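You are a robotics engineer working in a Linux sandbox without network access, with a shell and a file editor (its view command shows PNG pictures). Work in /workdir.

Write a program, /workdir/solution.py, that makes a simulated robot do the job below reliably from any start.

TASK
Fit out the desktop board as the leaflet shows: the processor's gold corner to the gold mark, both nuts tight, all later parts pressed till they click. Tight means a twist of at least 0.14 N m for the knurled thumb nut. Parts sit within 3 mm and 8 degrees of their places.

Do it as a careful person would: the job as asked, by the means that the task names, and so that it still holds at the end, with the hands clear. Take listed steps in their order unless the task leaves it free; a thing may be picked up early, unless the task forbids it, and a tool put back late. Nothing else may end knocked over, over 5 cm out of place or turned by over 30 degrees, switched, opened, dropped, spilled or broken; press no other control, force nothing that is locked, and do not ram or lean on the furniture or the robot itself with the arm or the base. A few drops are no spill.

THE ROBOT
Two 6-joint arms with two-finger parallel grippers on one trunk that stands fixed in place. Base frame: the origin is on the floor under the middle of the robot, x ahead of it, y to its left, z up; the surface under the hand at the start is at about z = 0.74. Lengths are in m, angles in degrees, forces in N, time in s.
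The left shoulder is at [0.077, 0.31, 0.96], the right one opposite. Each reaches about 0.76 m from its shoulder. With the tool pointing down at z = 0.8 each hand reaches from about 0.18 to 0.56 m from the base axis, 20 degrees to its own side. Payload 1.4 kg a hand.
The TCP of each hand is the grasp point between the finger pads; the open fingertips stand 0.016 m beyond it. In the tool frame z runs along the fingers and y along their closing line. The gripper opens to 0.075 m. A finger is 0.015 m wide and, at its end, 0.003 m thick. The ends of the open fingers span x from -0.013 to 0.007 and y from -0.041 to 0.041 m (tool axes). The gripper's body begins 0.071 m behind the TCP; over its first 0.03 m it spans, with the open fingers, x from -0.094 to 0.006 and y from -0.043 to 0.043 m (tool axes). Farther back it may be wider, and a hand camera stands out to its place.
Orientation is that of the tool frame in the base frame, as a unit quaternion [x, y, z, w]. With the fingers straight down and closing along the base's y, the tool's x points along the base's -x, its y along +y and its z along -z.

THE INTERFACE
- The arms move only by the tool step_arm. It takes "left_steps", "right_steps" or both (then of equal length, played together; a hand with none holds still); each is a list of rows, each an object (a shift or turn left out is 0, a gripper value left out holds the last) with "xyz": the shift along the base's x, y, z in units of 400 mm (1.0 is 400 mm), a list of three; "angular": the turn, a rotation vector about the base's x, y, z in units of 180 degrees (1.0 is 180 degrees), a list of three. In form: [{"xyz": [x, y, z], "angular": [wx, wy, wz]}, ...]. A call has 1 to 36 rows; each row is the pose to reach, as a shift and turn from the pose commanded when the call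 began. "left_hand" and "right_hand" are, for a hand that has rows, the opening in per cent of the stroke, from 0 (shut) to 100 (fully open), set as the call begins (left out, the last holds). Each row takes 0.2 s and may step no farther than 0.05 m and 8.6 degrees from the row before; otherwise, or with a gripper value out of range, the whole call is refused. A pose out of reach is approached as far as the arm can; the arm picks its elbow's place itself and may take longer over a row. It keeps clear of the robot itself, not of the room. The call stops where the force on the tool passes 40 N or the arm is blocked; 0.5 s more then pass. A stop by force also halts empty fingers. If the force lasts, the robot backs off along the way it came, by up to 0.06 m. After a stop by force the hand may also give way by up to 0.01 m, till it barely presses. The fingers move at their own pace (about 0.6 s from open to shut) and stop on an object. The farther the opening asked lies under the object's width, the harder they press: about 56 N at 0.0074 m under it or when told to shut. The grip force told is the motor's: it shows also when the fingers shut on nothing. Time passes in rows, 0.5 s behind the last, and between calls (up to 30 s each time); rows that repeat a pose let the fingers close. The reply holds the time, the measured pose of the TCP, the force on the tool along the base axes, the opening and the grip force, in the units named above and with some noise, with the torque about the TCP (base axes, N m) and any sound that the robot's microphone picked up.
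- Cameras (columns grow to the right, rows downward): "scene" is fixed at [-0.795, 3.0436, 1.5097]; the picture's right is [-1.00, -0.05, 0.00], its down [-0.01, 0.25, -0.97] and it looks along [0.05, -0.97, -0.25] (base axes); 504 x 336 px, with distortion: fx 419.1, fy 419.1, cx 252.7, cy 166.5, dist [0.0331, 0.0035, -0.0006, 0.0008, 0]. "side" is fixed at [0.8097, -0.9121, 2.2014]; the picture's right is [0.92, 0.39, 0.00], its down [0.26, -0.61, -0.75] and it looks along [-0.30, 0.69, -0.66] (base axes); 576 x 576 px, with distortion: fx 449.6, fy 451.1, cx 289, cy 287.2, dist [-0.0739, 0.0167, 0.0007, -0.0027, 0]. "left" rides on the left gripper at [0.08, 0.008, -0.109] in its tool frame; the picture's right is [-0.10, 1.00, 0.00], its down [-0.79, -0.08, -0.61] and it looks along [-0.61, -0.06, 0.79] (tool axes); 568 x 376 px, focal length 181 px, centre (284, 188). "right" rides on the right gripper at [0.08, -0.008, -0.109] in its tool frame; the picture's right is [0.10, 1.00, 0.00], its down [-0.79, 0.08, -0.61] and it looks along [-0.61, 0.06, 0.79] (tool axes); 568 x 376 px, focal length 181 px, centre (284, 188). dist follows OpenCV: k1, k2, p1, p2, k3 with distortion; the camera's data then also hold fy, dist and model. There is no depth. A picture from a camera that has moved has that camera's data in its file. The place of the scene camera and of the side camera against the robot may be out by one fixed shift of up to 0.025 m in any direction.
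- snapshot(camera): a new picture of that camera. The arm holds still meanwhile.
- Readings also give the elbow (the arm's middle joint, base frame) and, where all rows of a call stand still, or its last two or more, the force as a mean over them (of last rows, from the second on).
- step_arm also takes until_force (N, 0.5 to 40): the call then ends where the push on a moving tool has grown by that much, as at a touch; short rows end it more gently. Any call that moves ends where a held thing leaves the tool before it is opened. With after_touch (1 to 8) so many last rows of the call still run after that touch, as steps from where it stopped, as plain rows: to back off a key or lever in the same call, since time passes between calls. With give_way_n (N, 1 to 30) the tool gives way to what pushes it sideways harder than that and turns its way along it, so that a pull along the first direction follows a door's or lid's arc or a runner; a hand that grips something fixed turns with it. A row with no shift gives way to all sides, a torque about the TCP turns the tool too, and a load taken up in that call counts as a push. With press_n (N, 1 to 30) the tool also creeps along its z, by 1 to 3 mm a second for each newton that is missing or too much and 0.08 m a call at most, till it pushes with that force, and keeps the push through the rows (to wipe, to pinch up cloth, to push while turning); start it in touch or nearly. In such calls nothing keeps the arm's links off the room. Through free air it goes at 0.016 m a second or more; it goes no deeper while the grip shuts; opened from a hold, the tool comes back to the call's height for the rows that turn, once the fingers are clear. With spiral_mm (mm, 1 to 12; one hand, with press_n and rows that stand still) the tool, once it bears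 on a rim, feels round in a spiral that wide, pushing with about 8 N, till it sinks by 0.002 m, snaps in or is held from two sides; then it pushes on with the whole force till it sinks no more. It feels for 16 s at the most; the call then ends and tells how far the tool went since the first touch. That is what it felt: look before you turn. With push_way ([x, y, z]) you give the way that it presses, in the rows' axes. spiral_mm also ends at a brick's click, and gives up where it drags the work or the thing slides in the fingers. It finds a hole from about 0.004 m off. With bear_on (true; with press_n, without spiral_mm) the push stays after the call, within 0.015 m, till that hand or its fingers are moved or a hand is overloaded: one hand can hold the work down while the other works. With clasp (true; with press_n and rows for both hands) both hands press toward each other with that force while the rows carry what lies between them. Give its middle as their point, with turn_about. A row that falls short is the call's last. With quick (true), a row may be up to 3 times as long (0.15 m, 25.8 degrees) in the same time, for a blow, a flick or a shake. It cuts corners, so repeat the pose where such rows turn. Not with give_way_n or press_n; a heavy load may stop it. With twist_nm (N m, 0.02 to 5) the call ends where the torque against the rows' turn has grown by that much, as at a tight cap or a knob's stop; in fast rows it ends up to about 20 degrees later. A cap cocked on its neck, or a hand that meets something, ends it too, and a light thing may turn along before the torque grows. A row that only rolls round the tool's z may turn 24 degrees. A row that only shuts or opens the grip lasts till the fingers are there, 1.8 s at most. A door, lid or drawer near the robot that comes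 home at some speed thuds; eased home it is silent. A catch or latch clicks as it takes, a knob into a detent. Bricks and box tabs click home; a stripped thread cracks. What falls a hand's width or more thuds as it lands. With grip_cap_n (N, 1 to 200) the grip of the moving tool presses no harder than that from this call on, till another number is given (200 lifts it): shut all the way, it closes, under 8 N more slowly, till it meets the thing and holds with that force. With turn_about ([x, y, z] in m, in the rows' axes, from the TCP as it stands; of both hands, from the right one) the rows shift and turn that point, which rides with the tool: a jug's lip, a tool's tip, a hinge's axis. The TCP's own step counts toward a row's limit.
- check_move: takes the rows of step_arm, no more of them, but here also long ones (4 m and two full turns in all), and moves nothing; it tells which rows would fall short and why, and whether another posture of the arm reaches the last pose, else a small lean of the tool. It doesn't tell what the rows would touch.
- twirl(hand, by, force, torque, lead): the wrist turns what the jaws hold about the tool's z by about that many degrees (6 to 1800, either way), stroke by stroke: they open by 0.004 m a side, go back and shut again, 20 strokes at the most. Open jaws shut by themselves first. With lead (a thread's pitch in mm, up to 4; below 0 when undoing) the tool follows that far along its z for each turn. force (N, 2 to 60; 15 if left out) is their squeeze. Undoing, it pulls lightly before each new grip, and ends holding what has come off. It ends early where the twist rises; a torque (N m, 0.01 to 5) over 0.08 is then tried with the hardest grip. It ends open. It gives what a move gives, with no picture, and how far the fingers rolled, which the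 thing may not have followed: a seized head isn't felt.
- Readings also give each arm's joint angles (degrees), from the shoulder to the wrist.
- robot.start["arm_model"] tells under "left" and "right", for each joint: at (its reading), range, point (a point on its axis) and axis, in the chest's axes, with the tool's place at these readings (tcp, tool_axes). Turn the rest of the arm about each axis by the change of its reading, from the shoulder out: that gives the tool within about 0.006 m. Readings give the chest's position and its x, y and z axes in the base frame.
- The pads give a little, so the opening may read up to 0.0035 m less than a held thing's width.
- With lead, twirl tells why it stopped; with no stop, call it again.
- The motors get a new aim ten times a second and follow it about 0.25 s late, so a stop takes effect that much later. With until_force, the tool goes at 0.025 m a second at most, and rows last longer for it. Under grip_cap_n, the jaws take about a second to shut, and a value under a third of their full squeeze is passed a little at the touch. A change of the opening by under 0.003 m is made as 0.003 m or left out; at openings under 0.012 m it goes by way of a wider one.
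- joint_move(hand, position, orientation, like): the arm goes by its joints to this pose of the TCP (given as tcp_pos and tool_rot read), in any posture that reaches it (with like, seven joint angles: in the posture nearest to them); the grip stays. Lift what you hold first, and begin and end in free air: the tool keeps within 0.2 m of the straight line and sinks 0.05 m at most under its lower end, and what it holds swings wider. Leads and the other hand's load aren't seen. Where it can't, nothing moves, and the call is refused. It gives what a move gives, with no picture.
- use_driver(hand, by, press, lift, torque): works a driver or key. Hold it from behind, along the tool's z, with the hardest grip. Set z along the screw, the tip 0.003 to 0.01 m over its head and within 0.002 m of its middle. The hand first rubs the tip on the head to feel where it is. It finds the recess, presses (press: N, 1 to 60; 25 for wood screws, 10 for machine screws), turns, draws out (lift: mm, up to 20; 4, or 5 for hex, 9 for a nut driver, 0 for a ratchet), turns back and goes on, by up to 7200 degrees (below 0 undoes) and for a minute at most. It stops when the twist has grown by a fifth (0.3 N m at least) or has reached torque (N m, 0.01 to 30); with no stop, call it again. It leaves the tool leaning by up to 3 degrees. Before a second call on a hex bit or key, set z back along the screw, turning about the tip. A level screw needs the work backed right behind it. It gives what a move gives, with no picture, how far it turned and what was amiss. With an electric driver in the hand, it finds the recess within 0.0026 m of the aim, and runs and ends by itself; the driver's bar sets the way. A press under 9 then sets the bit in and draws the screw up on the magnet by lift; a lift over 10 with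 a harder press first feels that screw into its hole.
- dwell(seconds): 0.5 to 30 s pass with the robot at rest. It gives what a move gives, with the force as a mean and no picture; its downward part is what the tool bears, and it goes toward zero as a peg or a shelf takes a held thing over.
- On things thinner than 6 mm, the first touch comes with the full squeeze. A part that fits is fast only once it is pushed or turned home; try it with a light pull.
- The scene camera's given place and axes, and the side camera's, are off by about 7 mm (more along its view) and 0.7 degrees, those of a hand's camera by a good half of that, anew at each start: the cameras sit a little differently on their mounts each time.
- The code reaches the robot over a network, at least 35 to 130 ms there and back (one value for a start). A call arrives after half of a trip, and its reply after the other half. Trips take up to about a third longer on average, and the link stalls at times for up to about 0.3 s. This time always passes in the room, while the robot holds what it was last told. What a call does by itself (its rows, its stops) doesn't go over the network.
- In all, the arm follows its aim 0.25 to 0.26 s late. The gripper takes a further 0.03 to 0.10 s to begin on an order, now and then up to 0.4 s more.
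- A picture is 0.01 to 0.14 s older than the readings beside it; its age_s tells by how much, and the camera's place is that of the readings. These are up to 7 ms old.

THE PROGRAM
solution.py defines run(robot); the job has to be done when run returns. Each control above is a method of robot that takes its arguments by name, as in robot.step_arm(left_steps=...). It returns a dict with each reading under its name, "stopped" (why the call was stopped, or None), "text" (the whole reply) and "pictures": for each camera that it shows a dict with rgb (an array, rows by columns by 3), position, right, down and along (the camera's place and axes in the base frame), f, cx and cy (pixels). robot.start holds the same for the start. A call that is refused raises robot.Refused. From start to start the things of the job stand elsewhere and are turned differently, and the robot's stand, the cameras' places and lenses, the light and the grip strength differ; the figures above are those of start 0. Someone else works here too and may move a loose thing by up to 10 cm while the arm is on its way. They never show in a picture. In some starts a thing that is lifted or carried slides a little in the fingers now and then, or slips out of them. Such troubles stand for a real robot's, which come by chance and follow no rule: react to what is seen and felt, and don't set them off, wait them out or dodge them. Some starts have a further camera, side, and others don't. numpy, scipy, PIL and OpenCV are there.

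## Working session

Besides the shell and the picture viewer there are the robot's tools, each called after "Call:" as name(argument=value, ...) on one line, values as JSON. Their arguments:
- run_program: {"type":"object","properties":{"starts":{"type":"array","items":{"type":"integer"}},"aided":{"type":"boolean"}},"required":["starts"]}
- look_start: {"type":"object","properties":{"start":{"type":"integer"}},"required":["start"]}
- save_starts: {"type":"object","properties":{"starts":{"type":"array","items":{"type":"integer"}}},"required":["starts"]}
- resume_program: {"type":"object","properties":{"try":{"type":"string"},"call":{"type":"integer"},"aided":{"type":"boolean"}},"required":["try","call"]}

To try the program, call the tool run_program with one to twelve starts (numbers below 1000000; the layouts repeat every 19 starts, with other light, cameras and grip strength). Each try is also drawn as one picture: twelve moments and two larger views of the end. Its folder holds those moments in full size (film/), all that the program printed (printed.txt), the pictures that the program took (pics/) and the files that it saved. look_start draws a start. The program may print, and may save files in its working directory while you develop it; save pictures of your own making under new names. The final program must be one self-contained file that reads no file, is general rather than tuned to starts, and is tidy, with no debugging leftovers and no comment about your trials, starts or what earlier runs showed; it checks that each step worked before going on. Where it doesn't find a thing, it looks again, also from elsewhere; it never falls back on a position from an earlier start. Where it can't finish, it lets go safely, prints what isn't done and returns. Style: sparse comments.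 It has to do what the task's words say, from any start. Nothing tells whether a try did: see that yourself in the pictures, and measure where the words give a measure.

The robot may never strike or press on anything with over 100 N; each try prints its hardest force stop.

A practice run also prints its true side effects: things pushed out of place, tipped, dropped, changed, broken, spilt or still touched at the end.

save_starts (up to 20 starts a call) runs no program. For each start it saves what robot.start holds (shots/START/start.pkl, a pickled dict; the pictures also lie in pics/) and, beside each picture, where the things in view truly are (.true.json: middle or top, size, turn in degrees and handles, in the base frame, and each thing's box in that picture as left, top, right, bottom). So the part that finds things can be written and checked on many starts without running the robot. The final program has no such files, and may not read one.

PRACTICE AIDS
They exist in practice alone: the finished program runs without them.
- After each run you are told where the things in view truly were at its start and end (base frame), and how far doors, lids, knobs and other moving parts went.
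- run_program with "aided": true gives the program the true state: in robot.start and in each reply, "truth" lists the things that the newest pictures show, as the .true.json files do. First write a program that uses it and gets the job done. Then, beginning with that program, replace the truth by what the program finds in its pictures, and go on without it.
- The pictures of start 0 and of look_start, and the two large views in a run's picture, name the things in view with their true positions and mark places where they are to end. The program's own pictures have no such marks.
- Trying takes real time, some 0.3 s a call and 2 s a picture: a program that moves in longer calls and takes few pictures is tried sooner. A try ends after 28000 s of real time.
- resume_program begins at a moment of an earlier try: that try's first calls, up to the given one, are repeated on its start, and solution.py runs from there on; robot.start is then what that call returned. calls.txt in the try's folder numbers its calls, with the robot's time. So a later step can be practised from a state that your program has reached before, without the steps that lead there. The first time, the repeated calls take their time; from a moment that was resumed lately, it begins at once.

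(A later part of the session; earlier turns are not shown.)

```bash
cd /workdir; ls; wc -l src/*; cat mk.sh; cat x7.py
```

```text
__pycache__
boards.pkl
caldata.pkl
data
dev
kin8.pkl
look.py
mk.sh
pics
poses8.pkl
pv.py
runs
sfm.py
sfm8.pkl
shots
show.py
solution.py
src
start0
t46.py
t50.py
t51.py
t52.py
t53.py
t54.py
t55.py
t56.py
t57.py
t58.py
t59.py
t60.py
tab.py
tools
v
vw.py
x5.py
x6.py
x7.py
xlib.py
   160 src/a_geom.py
   131 src/b_render.py
   178 src/c_models.py
   157 src/d_track.py
   158 src/e_calib.py
    76 src/f_arm.py
    88 src/g_terrain.py
   198 src/h_find.py
    77 src/i_kinds.py
   154 src/j_scene.py
    87 src/k_grasp.py
   149 src/l_plan.py
   176 src/m_hand.py
   319 src/n_job.py
    56 src/z_dev.py
  2164 total
#!/bin/sh
cd /workdir; cat src/[a-z]_*.py "$@" > solution.py; python3 -m py_compile solution.py
def run(robot):
    job=begin(robot)
    try:
        job.survey();save(job,'survey')
        for n in ('processor','socket frame','cooler'): fit(job,n)
    finally: save(job)
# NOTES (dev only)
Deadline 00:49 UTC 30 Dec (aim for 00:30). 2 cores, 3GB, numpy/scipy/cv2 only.
```

```bash
cd /workdir; cat src/a_geom.py src/f_arm.py src/m_hand.py
```

```text
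"""Fits out the desktop board with two arms, guided by the two hand cameras."""
import itertools
import re

import cv2
import numpy as np
from scipy.optimize import linprog
from scipy.spatial.transform import Rotation

MM = 1e-3
DEG = np.pi / 180
SIDE = {'left': 1, 'right': -1}
OTHER = {'left': 'right', 'right': 'left'}
X, Y, Z = np.eye(3)


# ---------------------------------------------------------------- geometry

def turn(axis, angle):
    """Rotation matrices about a coordinate axis, for one angle or an array of them."""
    c, s = np.cos(angle), np.sin(angle)
    R = np.zeros(np.shape(angle) + (3, 3))
    i, j = (axis + 1) % 3, (axis + 2) % 3
    R[..., axis, axis], R[..., i, i], R[..., j, j], R[..., j, i], R[..., i, j] = 1, c, c, s, -s
    return R


def rx(angle):
    return turn(0, angle)


def ry(angle):
    return turn(1, angle)


def rz(angle):
    return turn(2, angle)


def pose(R=np.eye(3), p=(0, 0, 0)):
    T = np.zeros(np.broadcast_shapes(np.shape(R)[:-2], np.shape(p)[:-1]) + (4, 4))
    T[..., :3, :3], T[..., :3, 3], T[..., 3, 3] = R, p, 1
    return T


def inv(T):
    R = np.swapaxes(T[..., :3, :3], -1, -2)
    return pose(R, -(R @ T[..., :3, 3:])[..., 0])


def apply(T, points):
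    return points @ np.swapaxes(T[..., :3, :3], -1, -2) + T[..., None, :3, 3].reshape(
        T.shape[:-2] + (1,) * (np.ndim(points) > 1) + (3,))


def rotvec(R):
    return Rotation.from_matrix(R).as_rotvec()


def rotmat(w):
    return Rotation.from_rotvec(w).as_matrix()


def moved(T, step):
    """T shifted by step[:3] and turned by step[3:] about its own origin, in the outer axes."""
    return pose(rotmat(step[3:]) @ T[:3, :3], T[:3, 3] + step[:3])


def shifted(T, shift):
    return pose(T[..., :3, :3], T[..., :3, 3] + shift)


def difference(A, B):
    """The step for which moved(B, step) is A."""
    return np.r_[A[:3, 3] - B[:3, 3], rotvec(A[:3, :3] @ B[:3, :3].T)]


def norm(v):
    return np.linalg.norm(v, axis=-1)


def spread(shift, angle):
    """A diagonal pose covariance from standard deviations in mm and degrees."""
    return np.diag(np.r_[np.ones(3) * shift * MM, np.ones(3) * angle * DEG] ** 2)


# ---------------------------------------------------------------- arm kinematics

TOOL = np.array([[0., 0, 1], [0, 1, 0], [-1, 0, 0]])
AXES = (2, 1, 1, 1, 2, 0)
LINKS = np.array([(0.02, 0, 0), (0, 0, 0.264), (0.245, 0, 0.06), (0.074, 0, 0), (0, 0, 0), (0.1663, 0, -0.044)])
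LOW = np.array([-140, -88, -60, -88, -88, -118]) * DEG
HIGH = np.array([140, 118, 85, 88, 88, 118]) * DEG
RAKE = ry(-0.95 * DEG)


def shoulder(side):
    return np.array([0.06, 0.3 * SIDE[side], 0.96])


def chain(side, q):
    """Tool pose, joint origins and joint axes, for one set of joint angles or an array of them."""
    p, R, origins, axes = shoulder(side) + 0 * q[..., :3], RAKE, [], []
    for j in range(6):
        R = R @ turn(AXES[j], q[..., j])
        origins.append(p)
        axes.append(R[..., AXES[j]])
        p = p + R @ LINKS[j]
    return pose(R @ TOOL, p), np.stack(origins, -2), np.stack(axes, -2)


def fk(side, q):
    return chain(side, q)[0]


def told_pose(side, q):
    """The tool's pose as the robot reckons it, which leaves out the rake of the arm's base."""
    T = fk(side, q)
    return pose(RAKE.T @ T[..., :3, :3], shoulder(side) + (T[..., :3, 3] - shoulder(side)) @ RAKE)


def jacobian(side, q, point=None):
    T, origins, axes = chain(side, q)
    return np.vstack([np.cross(axes, (T[:3, 3] if point is None else point) - origins).T, axes.T])


def ik(side, T, error=np.zeros(6)):
    """Joint angles, and how far their readings are from the nearest limit, which is negative out of reach."""
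    R = RAKE.T @ T[..., :3, :3] @ TOOL.T
    w = (T[..., :3, 3] - shoulder(side)) @ RAKE - R @ LINKS[5]
    base = np.arctan2(w[..., 1], w[..., 0])
    R = rz(-base) @ R
    pitch = np.arctan2(-R[..., 2, 0], R[..., 0, 0])
    x = np.hypot(w[..., 0], w[..., 1]) - LINKS[0, 0] - LINKS[3, 0] * np.cos(pitch)
    z = w[..., 2] + LINKS[3, 0] * np.sin(pitch)
    a, b = norm(LINKS[1]), norm(LINKS[2])
    cosine = (x * x + z * z - a * a - b * b) / (2 * a * b)
    bend = np.arccos(np.clip(cosine, -1, 1))
    upper = np.arctan2(x, z) - np.arctan2(b * np.sin(bend), a + b * np.cos(bend))
    straight = np.arctan2(LINKS[2, 0], LINKS[2, 2])
    elbow = bend - straight
    q = np.stack([base, upper, elbow, pitch - upper - elbow, np.arcsin(np.clip(R[..., 1, 0], -1, 1)),
                  np.arctan2(-R[..., 1, 2], R[..., 1, 1])], -1)
    room = np.minimum(q - error - LOW, HIGH + error - q)
    room[..., 2] = np.minimum(np.cos(LOW[2] + error[2] + straight) - cosine, HIGH[2] + error[2] - elbow)
    return q, room.min(-1)


def pointing(yaw=0.0, tilt=0.0, roll=0.0):
    """Tool axes: fingers down, leaned by tilt toward the heading yaw, and rolled."""
    return rz(yaw) @ ry(-tilt) @ np.diag([-1., 1, -1]) @ rz(roll)


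def weight_torque(side, q):
    T, origins, axes = chain(side, q)
    centres = np.array([origins[1:3].mean(0), origins[2:4].mean(0), 0.3 * origins[3] + 0.7 * origins[4],
                        apply(T, np.array([-0.044, 0, -0.15])), apply(T, np.array([-0.035, 0, -0.09]))])
    weights = -9.81 * np.array([1.4, 1.0, 0.45, 0.4, 0.65])[:, None] * Z
    return np.array([axes[j] @ np.cross(centres - origins[j], weights)[max(0, j - 1):].sum(0) for j in range(6)])


# ---------------------------------------------------------------- driving the arms

FORWARD = DEG * np.array([0.3, 1.4, 0.8, 0.95, 1.0, 0.85])
BACKWARD = -DEG * np.array([0.35, 1.6, 1.0, 0.9, 0.85, 0.8])
STIFFNESS = np.array([66, 66, 66, 30, 9, 9.])


def read_pose(reply, side):
    return pose(Rotation.from_quat(reply[side + '_tool_rot']).as_matrix(), reply[side + '_tcp_pos'])


def nominal_mount(side):
    s = SIDE[side]
    axes = [[-0.0976 * s, -0.78687, -0.60936], [0.99523, -0.0769 * s, -0.0601 * s], [0.00043 * s, -0.61231, 0.79062]]
    return pose(Rotation.from_matrix(axes).as_matrix(), (0.08, 0.008 * s, -0.109))


def read_angles(reply, side):
    """The joint readings, sharpened by the finer reading of the tool's position."""
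    a, s = np.array(reply[side + '_joint angles']) * DEG, SIDE[side]
    q = np.array([-s * a[0], a[1], a[3] - np.pi / 2, a[4], s * (a[5] - np.pi / 2), -s * a[6]])
    J = jacobian(side, q)[:3]
    return q + J.T @ np.linalg.solve(J @ J.T + 0.01 * np.eye(3), reply[side + '_tcp_pos'] - told_pose(side, q)[:3, 3])


class Arm:
    """One arm in the terms of its own readings: what it was told, and where it has got to."""

    BACKLASH = 0.15 * DEG

    def __init__(self, robot, side):
        self.robot, self.side = robot, side
        self.q = self.aim = read_angles(robot.start, side)
        self.lag, self.clicks = np.zeros(6), 0
        self.take(robot.start)

    def take(self, reply, path=()):
        """Takes the readings. Which way each gear last turned is reckoned from the aims on the way."""
        q, last = read_angles(reply, self.side), self.q
        for aim in list(path) + [None]:
            now = q if aim is None else np.clip(last, aim - FORWARD, aim - BACKWARD)
            if aim is None and len(path):
                now = np.where(abs(now - last) < 0.7 * DEG, np.where((now - last) * self.lag < 0, last, now), now)
            self.lag, last = np.clip(self.lag + (now - last) / self.BACKLASH, -1, 1), now
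        self.q, self.reply = q, reply
        self.opening, self.force = reply[self.side + '_grip_width'], np.array(reply[self.side + '_ft_force'])

    def ramp(self, start, goal, pace=1.0):
        """Joint angles from start to goal in steps that one row allows."""
        ends = fk(self.side, np.linspace(start, goal, 9))
        length = norm(np.diff(ends[:, :3, 3], axis=0)).max() / 0.042
        angle = norm(rotvec(ends[1:, :3, :3] @ ends[:-1, :3, :3].transpose(0, 2, 1))).max() / (7.5 * DEG)
        rows = max(1, int(np.ceil(8 * max(length, angle, abs(goal - start).max() / (8 * 9 * DEG)) / pace)))
        return list(np.linspace(start, goal, rows + 1)[1:])

    def play(self, path, opening=None, **options):
        for first in range(0, len(path), 36):
            part = np.array(path[first:first + 36])
            base = told_pose(self.side, self.aim)
            steps = [difference(T, base) for T in told_pose(self.side, part)]
            call = {self.side + '_steps': [{'xyz': list(s[:3] / 0.4), 'angular': list(s[3:] / np.pi)} for s in steps]}
            if opening is not None:
                call[self.side + '_hand'] = float(np.clip(opening / 0.075 * 100, 0, 100))
            reply = self.robot.step_arm(**call, **options)
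            self.take(reply, part)
            self.aim = self.q if reply['stopped'] else part[-1]
            self.clicks += 'click' in reply['text']
            if reply['stopped']:
                break
        return reply

    def picture(self):
        shot = self.robot.snapshot(camera=self.side)['pictures'][self.side]
        return View(self.side, shot['rgb'], self.q, self.lag, self.opening)



# ---------------------------------------------------------------- moving a hand

class Stuck(Exception):
    """A step can't be finished."""


class Hand(Arm):
    """An arm with its gripper, camera and load, in true terms."""

    RUN = DEG * np.array([1.2, 2.5, 2.2, 2.2, 2, 2])
    SIGNS = np.array(list(itertools.product((1, -1), repeat=6)))
    ROOM = 0.018

    def __init__(self, robot, side, cal):
        super().__init__(robot, side)
        self.cal, self.other, self.part, self.grasp = cal, None, None, None
        self.droop, self.cast = np.zeros(6), np.ones(3)
        self.parking = ik(side, pose(pointing(35 * SIDE[side] * DEG), (0.27, 0.45 * SIDE[side], 0.98)))[0]

    @property
    def tool(self):
        return self.cal.tool(self.side, self.q, self.lag)

    def tools(self, path):
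        """Roughly the tool's poses along a path of readings."""
        error = self.cal.error(self.side, path[len(path) // 2])
        return shifted(fk(self.side, path + error), self.cal.base(self.side))

    def balls(self, opening=None):
        balls = hand_balls(self.opening if opening is None else opening)
        if self.part is None:
            return balls
        return np.vstack([balls, np.pad(apply(self.grasp.G[0], self.part.kind.hull), ((0, 0), (0, 1)))])

    def room(self, path, terrain, opening=None):
        """The distance from things and from the other arm, along a path of readings."""
        tools, balls, other = self.tools(path), self.balls(opening), self.other
        links = np.pad(link_balls(self.side, path), ((0, 0), (0, 0), (0, 1)), constant_values=LINK_RADIUS)
        own = np.concatenate([np.dstack([apply(tools, balls[::3, :3]), np.tile(balls[::3, 3], (len(path), 1))]), links], 1)
        gaps = np.minimum(np.minimum(*hand_distance(apply(inv(other.tool), own[..., :3]), other.opening)),
                          norm(own[..., None, :3] - link_balls(other.side, other.q)).min(-1) - LINK_RADIUS)
        if other.part is not None:
            gaps = np.minimum(gaps, norm(own[..., None, :3] - apply(other.tool, other.balls()[-60::3, :3])).min(-1))
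        trunk = norm(own[..., 3:-4, :2]) - 0.17
        return np.min([terrain.clearance(tools, balls), (gaps - own[..., 3]).min(1), trunk.min(1)], 0)

    def drive(self, aims, **options):
        path = [self.aim]
        for aim in np.clip(aims, LOW - 1.5 * DEG, HIGH + 1.5 * DEG):
            path += self.ramp(path[-1], aim)
        return self.play(path[1:], **options)

    def ahead(self, path, lead=None):
        """The aims that lead the joints along a path against their friction."""
        lead, aims = np.clip(self.aim - self.q - self.droop, BACKWARD, FORWARD) if lead is None else lead, []
        for before, q in zip(path, path[1:]):
            lead = np.where(abs(q - before) < 0.02 * DEG, lead, np.where(q > before, FORWARD, BACKWARD))
            aims.append(q + lead + self.droop)
        return aims

    def line(self, start, end, step):
        """Readings along the straight way between two poses."""
        change = difference(end, start)
        shares = np.linspace(0, 1, 2 + int(max(norm(change[:3]) / step, norm(change[3:]) / (5 * DEG))))
        poses = np.array([moved(start, change * share) for share in shares])
        path = self.cal.reach(self.side, poses)[0]
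        fixes = [self.cal.readings(self.side, poses[k]) - path[k] for k in (0, -1)]
        return path + fixes[0] + np.outer(shares, fixes[1] - fixes[0])

    def glide(self, T, step=0.008, **options):
        path = self.line(self.tool, T, step)
        path[0] = self.q
        return self.drive(self.ahead(path), **options)

    def way_up(self, q, terrain, opening):
        """Readings from q upward to where the hand is well clear of everything."""
        start = self.tools(q[None])[0]
        for lean in (0, 0.5, 1.5):
            inward = (shoulder(self.side) - start[:3, 3]) * (1, 1, 0)
            path, reach = self.cal.reach(self.side, shifted(start, np.outer(np.arange(12) * 0.015, Z + lean * inward)))
            path += q - path[0]
            clear = terrain.clearance(self.tools(path), self.balls(opening)) > self.ROOM + 0.002
            if clear.any() and (reach[1:clear.argmax() + 1] > 0).all():
                return path[:clear.argmax() + 1]
        return path[:3]

    def route(self, start, goal, terrain, opening):
        """Readings from start to goal that keep clear, by way of others if need be."""
        def free(a, b):
            path = np.linspace(a, b, 3 + int(abs(b - a) @ (0.55, 0.55, 0.4, 0.25, 0.25, 0.15) / 0.02))
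            return self.room(path, terrain, opening).min() > needed

        needed = min(self.ROOM, self.room(np.array([start, goal]), terrain, opening).min() - 0.002)
        if free(start, goal):
            return [start, goal]
        chance = np.random.default_rng(0)
        rise = DEG * np.array([0, -22, 8, 0, 0, 0])
        for size in np.linspace(0.2, 3, 70):
            shake = chance.normal(size=(2, 6)) * DEG * (8, 5, 8, 10, 10, 15) * size
            ends = [start + (goal - start) * share for share in np.sort(chance.uniform(-0.1, 1.1, 2))]
            vias = np.clip(ends + rise * min(size, 1.3) + shake, np.maximum(LOW, -115 * DEG) + 8 * DEG, HIGH - 8 * DEG)
            if self.room(vias, terrain, opening).min() > needed and free(start, vias[0]) and free(vias[1], goal) and free(*vias):
                return [start, *vias, goal]
        raise Stuck('the %s arm finds no free way' % self.side)

    def travel(self, goal, terrain, opening=None):
        """Goes to a pose, or to joint readings, over everything on the way."""
        goal = goal if goal.ndim == 1 else self.cal.readings(self.side, goal)
        widest = max(self.opening, opening or 0)
        up, down = self.way_up(self.q, terrain, self.opening), self.way_up(goal, terrain, widest)[::-1]
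        across = self.route(up[-1], down[0], terrain, widest)
        aims = self.ahead([*up, *across[1:], *down[1:]])
        if opening is not None and len(up) > 1:
            self.drive(aims[:len(up) - 1])
            aims = aims[len(up) - 1:]
        if self.drive(aims, opening=opening)['stopped']:
            raise Stuck('the %s arm met something on its way' % self.side)

    def park(self, terrain):
        if abs(self.q - self.parking).max() > 8 * DEG:
            self.travel(self.parking, terrain)

    def run_in(self, T, terrain, way=-Z, length=0.0):
        """Comes to a pose along a way. Each joint takes a run at it, since short moves stick. Tells the readings aimed at."""
        path = self.line(shifted(T, -way * length), T, 0.005)
        moving = abs(path[-1] - path[0]) > 1 * DEG
        path[:, ~moving] = path[-1, ~moving]
        trend = self.cal.readings(self.side, T) - self.cal.readings(self.side, shifted(T, -way * max(length, 0.01)))
        signs = self.SIGNS[((self.SIGNS * trend > 0) | ~(moving | (np.arange(6) == 1) & (way[2] < -0.9))).all(1)]
        runs = signs * np.maximum(self.RUN - abs(path[-1] - path[0]), 0.3 * self.RUN)
        tools = self.tools((path[0] - runs[:, None] * np.array([0.3, 0.6, 1])[:, None]).reshape(-1, 6))
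        room = terrain.clearance(tools, self.balls()).reshape(len(runs), 3)
        back = tools[2::3, :3, 3] - T[:3, 3]
        cost = norm(np.cross(back, way)) + 0.5 * back @ way - 4 * np.minimum(room - (0.002, 0.004, 0.006), 0).sum(1)
        best = np.argmin(cost + (path[0, 2] - runs[:, 2] < LOW[2]))
        path += self.cal.readings(self.side, T, signs[best]) - path[-1]
        start = path[0] - runs[best]
        lead = np.where(signs[best] > 0, FORWARD, BACKWARD) + self.droop
        aims = self.ahead([self.q, start - runs[best] * 0.2]) * 2
        self.drive(aims + list(np.linspace(start, path[0], 5)[1:] + lead) + list(path[1:][:100 * bool(length)] + lead))
        self.droop = self.droop + 0.4 * np.clip(path[-1] - self.q, -2 * DEG, 2 * DEG)
        return path[-1]

    def push(self, force, point, q, rows=3, **options):
        """Bears on a point with a force, by aiming beyond the readings q."""
        aim = q + self.droop + jacobian(self.side, q, point)[:3].T @ force / STIFFNESS
        return self.drive(np.linspace(self.aim, aim, rows + 1)[1:], **options)

    def relax(self):
        self.drive(np.linspace(self.aim, self.q + self.droop, 4)[1:])

    def grip(self, opening, **options):
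        self.play([self.aim] * 3, opening=opening, **options)

    def look(self):
        view, other = self.picture(), self.other
        view.other = other.tool, other.opening, link_balls(other.side, other.q)
        self.frame(view)
        return view

    def frame(self, view):
        """Places a picture's camera by the present calibration, and masks what it shows of the arms."""
        view.doubt = self.cal.predict(view)
        if view.board is not None:
            view.camera = self.cal.board @ inv(view.board)
            view.tool = view.camera @ inv(self.cal.mount(self.side))
        tool, opening, links = view.other
        view.hand = [(fingers(view.opening), view.tool), (fingers(opening), tool)]
        corners = 0.04 * np.array(list(itertools.product((-1, 1), repeat=3)))
        bodies = bodies_of([(palm(opening), tool), (CAMERA_CASE, tool)]) + [centre + corners for centre in links]
        bodies = [body for body in bodies if apply(inv(view.camera), body)[:, 2].min() > 0]
        view.blocked = outline_mask(view.camera, bodies + bodies_of([(palm(view.opening), view.tool)]), 3)
        balance(view, self.cast, self.cal.board)
        self.cast = view.gain
```

```bash
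cd /workdir; cat src/n_job.py src/z_dev.py
```

```text
# ---------------------------------------------------------------- the job

def squared(G, planned):
    """A measured grasp as the closing fingers leave it: centred between them and square to them."""
    miss = planned @ inv(G)
    slip, turned = ANCHOR - apply(miss, ANCHOR), -rotvec(miss[:3, :3])[1]
    return pose(ry(turned), ANCHOR + slip * (1, 0, 1)) @ shifted(planned, -ANCHOR)


def about(T, point, covariance):
    """The covariance of a pose from one about a point, both in the outer axes."""
    A = carry(T[:3, 3] - point)
    return A @ covariance @ A.T


def lying_doubt(part, T, across, up, tilt, yaw):
    return about(T, apply(T, part.model.middle), spread(np.array([across, across, up]), np.array([tilt, tilt, yaw])))


class Job:
    def __init__(self, robot):
        self.cal = Calibration({side: nominal_mount(side) for side in SIDE})
        self.hands = {side: Hand(robot, side, self.cal) for side in SIDE}
        for side, hand in self.hands.items():
            hand.other = self.hands[OTHER[side]]
        self.kinds, self.library, self.scene = [kind for step in leaflet() for kind in step], {}, None

    # ------------------------------------------------------------ looking

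    def sight_fingers(self, view):
        """Tells the calibration where the camera sits, from the fingers in its picture."""
        camera, blocked = view.camera, view.blocked
        view.camera, view.blocked = self.cal.mount(view.side), blocked | (np.arange(HEIGHT) >= 232)[:, None]
        fit = Fit(fingers(view.opening), np.eye(4), spread(8, 0.8), [view],
                  rounds=(1, 1) if self.cal.fingers[view.side] else (3, 2, 1, 1))
        if fit.share > 0.6:
            noise = np.linalg.inv(fit.information + np.linalg.inv(spread(30, 5))) + spread(0.2, 0.2)
            self.cal.add_fingers(view.side, inv(view.camera) @ fit.T, np.linalg.inv(noise))
            self.cal.solve()
        view.camera, view.blocked = camera, blocked

    def sight_board(self, hand):
        """Takes a picture for the calibration and for finding things."""
        view, cal = hand.look(), self.cal
        self.sight_fingers(view)
        hand.frame(view)
        if cal.sightings[hand.side]:
            fit = Fit(BOARD, cal.board, 4 * view.doubt, [view], view.hand, (2, 1, 1))
        else:
            fit = max((Fit(BOARD, cal.board, view.doubt, [view], view.hand, (3, 2, 2, 1, 1), T)
                       for T in search_board(view)[:2] + [cal.board]), key=lambda f: f.share)
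        note('sight', hand.side, fit.share, fit.count)
        if fit.share > 0.55 and fit.count > 60:
            cal.add_board(view, fit)
            view.board = inv(view.camera) @ fit.T
            cal.solve(3)
        return view

    def viewpoint(self, hand, terrain, target, distance):
        """The cost and the tool's pose for a steep, free view of a place."""
        radial, mount = np.arctan2(*(target - shoulder(hand.side))[1::-1]), self.cal.mount(hand.side)
        yaw, tilt, roll, off, far = [g.ravel() for g in np.meshgrid(
            np.arange(-30, 31, 30) * DEG, np.arange(-20, 61, 10) * DEG, np.arange(-105, 106, 35) * DEG,
            np.arange(5, 46, 10) * DEG, [1, 1.2, 1.45, 1.75, 2.1])]
        R = pointing(radial + yaw, tilt, roll)
        sight = (R @ np.c_[-np.sin(off), 0 * off, np.cos(off)][..., None])[..., 0]
        T = pose(R, target - sight * (distance * far)[:, None] - R @ mount[:3, 3])
        q, room = self.cal.reach(hand.side, T)
        cost = 4 * (1 + sight[:, 2]) + 2 * (far - 1) + 2 * (off - 22 * DEG) ** 2 + 0.1 * norm(q - hand.q) + 0.1 * abs(roll)
        ok = np.flatnonzero(room > 6 * DEG)
        ok = ok[np.argsort(cost[ok])][:600]
        ok = ok[terrain.clearance(T[ok], hand.balls(0.075)) > hand.ROOM]
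        ray = target - sight[ok, None] * np.linspace(0.03, distance, 40)[:, None]
        cost = cost[ok] + 3 * (terrain.distance(ray).min(1) < 0.003)
        return (cost.min(), T[ok[cost.argmin()]]) if len(ok) else (np.inf, None)

    def survey(self):
        cal, views = self.cal, []
        overhead = Terrain([], 0.83)
        self.hands['left'].drive([self.hands['left'].parking])
        for side in ('right', 'left'):
            hand, s = self.hands[side], SIDE[side]
            hand.travel(pose(pointing(-15 * s * DEG, 25 * DEG), (0.44, 0.09 * s - 0.05, 0.95)), overhead)
            views.append(self.sight_board(hand))
            for yaw, tilt, roll, (x, y, z) in ((45, 10, -50, (-0.07, 0.07, 0.9)), (10, 45, 20, (0.05, 0.09, 0.9)),
                                               (30, 15, 80, (-0.08, 0.1, 0.91))):
                T = pose(pointing(-s * yaw * DEG, tilt * DEG, -s * roll * DEG), cal.board[:3, 3] * (1, 1, 0) + (x, s * y, z))
                while cal.reach(side, T)[1] < 6 * DEG:
                    T = shifted(T, 0.03 * (shoulder(side) - T[:3, 3]) * (1, 1, 0))
                hand.travel(T, overhead)
                views.append(self.sight_board(hand))
            if len(cal.sightings[side]) < 2:
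                raise Stuck('the board was not found')
            terrain = Terrain([(Model([box((170, 400), 640, (0, 300), WHITE)]), cal.board)], 0.825)
            for x, y in ((0.12, 0.2), (0.1, 0.37), (-0.16, 0.33), (-0.17, 0.1)):
                hand.travel(self.viewpoint(hand, terrain, apply(cal.board, np.array([x, s * y, -0.01])), 0.23)[1], terrain)
                views.append(self.sight_board(hand))
            hand.park(terrain)
        for view in views:
            self.hands[view.side].frame(view)
        self.scene = Scene(cal.board, self.kinds, views)
        self.scene.find([part for part in self.scene.parts if part.T is None], views)

    def glance(self, place, distance):
        """A picture of a place from close by, with the free hand that sees it best."""
        terrain = self.scene.terrain()
        (_, T), hand = min(((self.viewpoint(hand, terrain, place, distance), hand) for hand in self.hands.values()
                            if hand.part is None), key=lambda o: o[0][0] + norm(place - shoulder(o[1].side)))
        if T is None:
            return None
        self.go(hand, T, terrain, 0.075)
        return hand.look()

    def go(self, hand, T, terrain, opening=None):
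        hand.other.park(terrain)
        hand.travel(T, terrain, opening)

    def examine(self, part, view):
        """Sets the part's pose from a close picture. Tells whether it is there."""
        scene, kind = self.scene, part.kind
        if part.state == 'home':
            fits = [(scene.measure(part, part.T, lying_doubt(part, part.T, 3, 0.7, 0.5, 2), [view]), 1)]
        else:
            found = scene.search(kind, [view], part.middle, 0.006 + 0.15 * kind.radius, scene.hider([part]), 4)
            poses = [(scene.settle(kind, T), share) for T, _, share in found if share > max(0.15, found[0][2] - 0.25)]
            fits = [(scene.measure(part, T, lying_doubt(part, T, 3, 0.7, 1.5, 6), [view]), share) for T, share in poses]
        note('examine', kind.name, [(f.share, f.count, share) for f, share in fits], view=view, show=[(part.model, f.T) for f, _ in fits])
        fit, _ = max(fits, key=lambda f: f[0].share + 0.5 * f[1], default=(None, 0))
        if fit is None or fit.share < 0.4:
            return False
        part.T = fit.T
        return True

    def locate(self, part):
        for _ in range(3):
            if part.T is not None:
                view = self.glance(part.middle, 0.125 + 0.7 * part.kind.radius)
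                if self.examine(part, view):
                    return
                part.state = 'loose'
                self.scene.find([part], [view])
        raise Stuck('the %s was not found' % part.kind.name)

    # ------------------------------------------------------------ taking hold

    def grasps(self, kind):
        if kind not in self.library:
            self.library = {kind: grasps_of(kind)}
        return self.library[kind]

    def widest(self, T, width, terrain, least):
        """The widest opening up to 16 mm over a width that leaves the fingers room."""
        slacks = np.linspace(least, 0.016, 6)
        room = terrain.clearance(shifted(T, 0.004 * Z), opened(FINGER_BALLS, width + slacks))
        return min(width + slacks[np.argmax(np.minimum(np.minimum(room, 0.006), slacks / 2) + 0.01 * slacks)], 0.075)

    def pick(self, part, planner):
        """Takes the part from where it lies. Tells the hand that holds it, if one does."""
        grasps, scene, kind = planner.grasps, self.scene, part.kind
        around, terrain = planner.terrain, scene.terrain()
        poses = part.T @ kind.twins[:1 if kind.turns else None]
        rated = {side: rate_stations(self.cal, side, grasps, poses, around, PICKING) for side in SIDE}
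        step = planner.best({side: (grasps, rated[side][0] + grasps.cost, planner.ends[side] - grasps.cost) for side in SIDE})
        if step.side is None:
            raise Stuck('there is no way to get the %s to its place' % kind.name)
        hand, planned, width = self.hands[step.side], step.grasp.G[0], step.grasp.width[0]
        part.T = poses[rate_stations(self.cal, step.side, step.grasp, poses, around, PICKING)[1][0]]
        T = part.T @ inv(planned)
        opening = self.widest(T, width, around, PICKING)
        depth = np.arange(0.008, 0.07, 0.004)
        depth = depth[np.argmax(terrain.clearance(shifted(T, np.outer(depth, Z)), hand_balls(opening + 0.004)) - 0.007 > -depth / 15)]
        depth = max(depth, apply(part.T, kind.hull)[:, 2].max() - apply(T, FINGER_BALLS[:, :3])[:, 2].min() + 0.003)
        note('pick', kind.name, step.side, step.cost, T, width, opening, depth, step.taker is not None)
        self.go(hand, shifted(T, (depth + 0.018) * Z), terrain, opening)
        view = hand.look()
        fit = scene.measure(part, part.T, lying_doubt(part, part.T, 1.5, 0.8, 0.7, 1.5), [view], (1, 1))
        note('again', fit.share, fit.count, difference(fit.T, part.T), view=view, show=[(part.model, fit.T)])
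        if fit.share < 0.3:
            return None
        part.T = fit.T
        T = part.T @ inv(planned)
        for tries in range(4):
            hand.run_in(T, terrain, -Z, depth)
            miss = apply(inv(T) @ hand.tool, ANCHOR) - ANCHOR
            note('arrive', miss)
            if norm(miss * (1, 0.4, 1)) < 0.0015 + 0.0005 * tries or tries == 3:
                break
            hand.glide(shifted(T, (depth + 0.012) * Z), 0.012)
        held = self.close(hand, part, step.grasp)
        if not held:
            hand.grip(opening)
        hand.glide(shifted(hand.tool, (depth + 0.012) * Z))
        return hand if held else None

    def close(self, hand, part, grasp):
        hand.grip(0)
        note('shut', hand.opening, grasp.width, hand.reply[hand.side + '_finger_force'])
        if not -0.005 < hand.opening - grasp.width[0] < 0.003 or hand.opening < 0.0005:
            return False
        hand.part, part.state = part, 'held'
        hand.grasp = Grasps(squared(inv(hand.tool) @ part.T, grasp.G[0])[None], grasp.width, grasp.cost)
        hand.prior, hand.shut = hand.grasp.G[0], hand.opening
        return True

    def in_hand(self, hand, view, around):
        """Measures how the hand holds its part."""
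        axes, fits = np.kron(np.eye(2), view.tool[:3, :3]), []
        for size, rounds in ((1, (1, 1)), (4, (3, 2, 1, 1))):
            T = view.tool @ hand.prior
            doubt = axes @ spread(np.array([1.2 * size, 0.4, size]), np.array([0.5, 2.5 * size, 0.5])) @ axes.T
            fits.append(Fit(hand.part.model, T, about(T, apply(view.tool, ANCHOR), doubt), [view], view.hand + around, rounds))
            if fits[0].share > 0.65:
                break
        fit = max(fits, key=lambda f: f.share + 0.1 * (f is fits[0]))
        note('in hand', [(f.share, f.count) for f in fits], difference(inv(view.tool) @ fit.T, hand.prior), view=view,
             show=[(hand.part.model, fit.T)])
        hand.grasp.G[0] = inv(view.tool) @ fit.T
        if fit is not fits[0]:
            hand.prior = hand.grasp.G[0].copy()
        return fit

    # ------------------------------------------------------------ seating

    def board_in(self, hand, view):
        """The board's pose as this picture shows it."""
        scene = self.scene
        held = [] if hand.part is None else [(hand.part.model, view.tool @ hand.grasp.G[0])]
        seated = [(p.model, p.T) for p in scene.parts if p.state == 'seated']
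        fit = Fit(BOARD, scene.board, 4 * view.doubt + spread(0.5, 0.1), [view], view.hand + held + seated, (1, 1))
        note('board', fit.share, fit.count, difference(fit.T, scene.board))
        return fit.T if fit.share > 0.5 else scene.board

    def sight_seat(self, hand):
        view = hand.look()
        board = self.board_in(hand, view)
        seated = [(p.model, board @ inv(self.scene.board) @ p.T) for p in self.scene.parts if p.state == 'seated']
        self.in_hand(hand, view, [(BOARD, board)] + seated)
        return board

    def line_up(self, hand, entry, terrain, offset):
        """Brings the part just over its entry, so that the shoulder alone will lower it in. Tells the board's pose."""
        board, miss = None, None
        for tries in range(8):
            if miss is None or norm(miss) < 0.0009 + 0.0001 * tries:
                board = self.sight_seat(hand)
            point = apply(board, entry[:3, 3]) + offset
            swing = jacobian(hand.side, hand.q, point)[:3, 1]
            gap = apply(hand.tool, hand.grasp.G[0, :3, 3]) - point
            miss = (gap - swing * gap[2] / swing[2])[:2]
            note('line up', miss, gap[2])
            if tries and norm(miss) < 0.0005 + 0.0001 * tries:
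                break
            T = shifted(board @ entry, offset) @ inv(hand.grasp.G[0])
            hover = self.cal.readings(hand.side, T) + 0.004 / swing[2] * np.eye(6)[1]
            hand.run_in(self.cal.tool(hand.side, hover), terrain)
            gap = apply(hand.tool, hand.grasp.G[0, :3, 3]) - point
            miss = (gap - swing * gap[2] / swing[2])[:2]
        return board

    def seat(self, hand, seat, terrain):
        part, kind = hand.part, hand.part.kind
        entry = shifted(seat, kind.entry * Z)
        self.go(hand, shifted(self.scene.board @ entry, 0.025 * Z) @ inv(hand.grasp.G[0]), terrain)
        for offset in SEARCH:
            board = self.line_up(hand, entry, terrain, offset)
            point = apply(board, seat[:3, 3])
            swing = jacobian(hand.side, hand.q, point)[2, 1]
            height = lambda: apply(hand.tool, hand.grasp.G[0, :3, 3])[2] - point[2]
            drop = (height() - kind.entry + 0.001) / -swing
            start = hand.q + hand.droop + (FORWARD + BACKWARD) / 2 * 0
            lowered = hand.q + drop * np.eye(6)[1]
            hand.drive(np.linspace(start, start + drop * np.eye(6)[1], 4)[1:] + FORWARD * np.eye(6)[1])
            note('lowered', height())
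            clicks = hand.clicks
            home = self.cal.readings(hand.side, shifted(board @ seat, offset) @ inv(hand.grasp.G[0]))
            for force in (6, 10, 16, 24, 32)[:5 if kind.clicks else 2]:
                hand.push(-force * Z, point, lowered if force < 8 else home)
                note('push', force, height(), hand.force, hand.clicks - clicks)
                if hand.clicks > clicks:
                    break
            hand.relax()
            note('relaxed', height(), hand.force)
            board = self.sight_seat(hand)
            miss = difference(hand.tool @ hand.grasp.G[0], board @ seat)
            note('seen', miss)
            if hand.clicks > clicks or not kind.clicks and miss[2] < 0.6 * kind.entry:
                return self.release(hand, self.scene.board @ seat, terrain, 'seated')
            hand.glide(shifted(hand.tool, (kind.entry + 0.012 - height()) * Z))
        raise Stuck('the %s does not go into its place' % kind.name)

    def release(self, hand, T, terrain, state):
        part = hand.part
        hand.grip(self.widest(hand.tool, hand.grasp.width[0], terrain, LETTING_GO))
        part.T, part.state, hand.part, hand.droop = T, state, None, np.zeros(6)
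        depth = apply(T, part.kind.hull)[:, 2].max() - apply(hand.tool, FINGER_BALLS[:, :3])[:, 2].min()
        hand.glide(shifted(hand.tool, (depth + 0.02) * Z))

    def fit_part(self, part, seat):
        kind, scene = part.kind, self.scene
        seats = seat @ kind.twins
        hand = None
        for _ in range(3):
            self.locate(part)
            planner = Planner(self.cal, self.grasps(kind), scene.board @ seats, scene.terrain([part]))
            hand = self.pick(part, planner)
            if hand:
                break
        else:
            raise Stuck('the %s could not be picked up' % kind.name)
        cost, twin = planner.rate_seating(hand.side, hand.grasp)
        note('seating', cost, twin)
        if not np.isfinite(cost[0]):
            raise Stuck('hand-over')
        self.seat(hand, seats[twin[0]], planner.terrain)


SEARCH = MM * np.array([(0, 0, 0), (0, 0, 0), (1.5, 0, 0), (-1.5, 0, 0), (0, 1.5, 0), (0, -1.5, 0), (3, 0, 0), (-3, 0, 0)])

import pickle, time, os
np.set_printoptions(precision=2, suppress=True, linewidth=170)
LOG = []; NOW = [0, 0]; SHOTS = []
class Spy:
    def __init__(s, robot, n=0): s._r, s.start, s.Refused, s.n = robot, robot.start, robot.Refused, n
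    def __getattr__(s, name):
        def call(**kw):
            s.n += 1
            r = getattr(s._r, name)(**kw)
            t = ' | '.join(x for x in extra(r).split(' | ') if 'allow a turn' not in x) if name != 'snapshot' else ''
            if t: print('   !!', s.n, t[:300])
            NOW[:] = s.n, r.get('t', NOW[1])
            LOG.append((s.n, name, {k: v for k, v in kw.items() if 'steps' not in k}, {k: v for k, v in r.items() if k != 'pictures'}))
            return r
        return call
    def __reduce__(s): return (int, (s.n,))
def extra(r):
    return ' | '.join(l for l in r['text'].split('\n') if not re.match(r'(t:|chest|(left|right)[_ ](tcp_pos|tool_rot|ft_|grip_w|finger_f|joint|elbow|mean))', l))
def plain(o): return {k: v for k, v in o.__dict__.items()}
import sys,types
def _register():
    m=sys.modules['sol']=types.ModuleType('sol');m.__dict__.update(globals())
    for c in list(globals().values()):
        if isinstance(c,type) and c.__module__==__name__: c.__module__='sol'
        if isinstance(c,types.FunctionType) and c.__module__==__name__: c.__module__='sol'
def dump(o,name): _register();pickle.dump(o,open(name,'wb'))
class _Load(pickle.Unpickler):
    def find_class(s,m,n): return globals()[n] if m in('sol','__main__') and n in globals() else super().find_class(m,n)
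def undump(name): _register();return _Load(open(name,'rb')).load()
def mmdeg(d): return np.r_[d[:3]*1e3,d[3:]/DEG]

def fmt(a):
    if isinstance(a,(list,tuple)): return '('+' '.join(fmt(x) for x in a)+')'
    if isinstance(a,np.ndarray):
        if a.shape==(4,4): return 'at%s z%s y%s'%((a[:3,3]*1e3).round().astype(int),a[:3,2].round(2),a[:3,1].round(2))
        if a.shape==(6,): return str(mmdeg(a).round(1))
        return str((a*1e3).round(1))+'mm' if a.dtype.kind=='f' and abs(a).max()<.09 else str(a.round(2))
    if isinstance(a,(float,np.floating)): return '%.1fmm'%(a*1e3) if 0<abs(a)<.09 else '%.2f'%a if abs(a)<20 else '%.0f'%a
    return str(a)
def note(*a,view=None,show=()):
    print('%d %.0fs'%tuple(NOW),' '.join(fmt(x) for x in a))
    if view is not None: SHOTS.append((NOW[0],a[0],dict(plain(view),hand=None,backdrop=None,strange=None,blocked=None),[([k.name for k in JOB[0].kinds if k.model is m],T) for m,T in show]))
JOB=[]
def save(job,name='state'):
    lib=job.library;job.library={}
    for v in job.scene.views if job.scene else []: v.backdrop=v.strange=None
    dump(job,name+'.pkl');job.library=lib;dump((SHOTS,LOG),'log.pkl');print('saved',name,NOW,'cpu %.0f'%time.process_time())
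def resume(robot,path):
    job=undump(path);spy=Spy(robot,job.hands['left'].robot);JOB[:]=[job]
    for h in job.hands.values(): h.robot=spy
    return job
def begin(robot):
    job=Job(Spy(robot));JOB[:]=[job];return job
def fit(job,name,k=0):
    part=[p for p in job.scene.parts if p.kind.name==name][k];job.fit_part(part,part.kind.seats[k]);save(job,'after_'+name.replace(' ','_')+str(k or ''))
```

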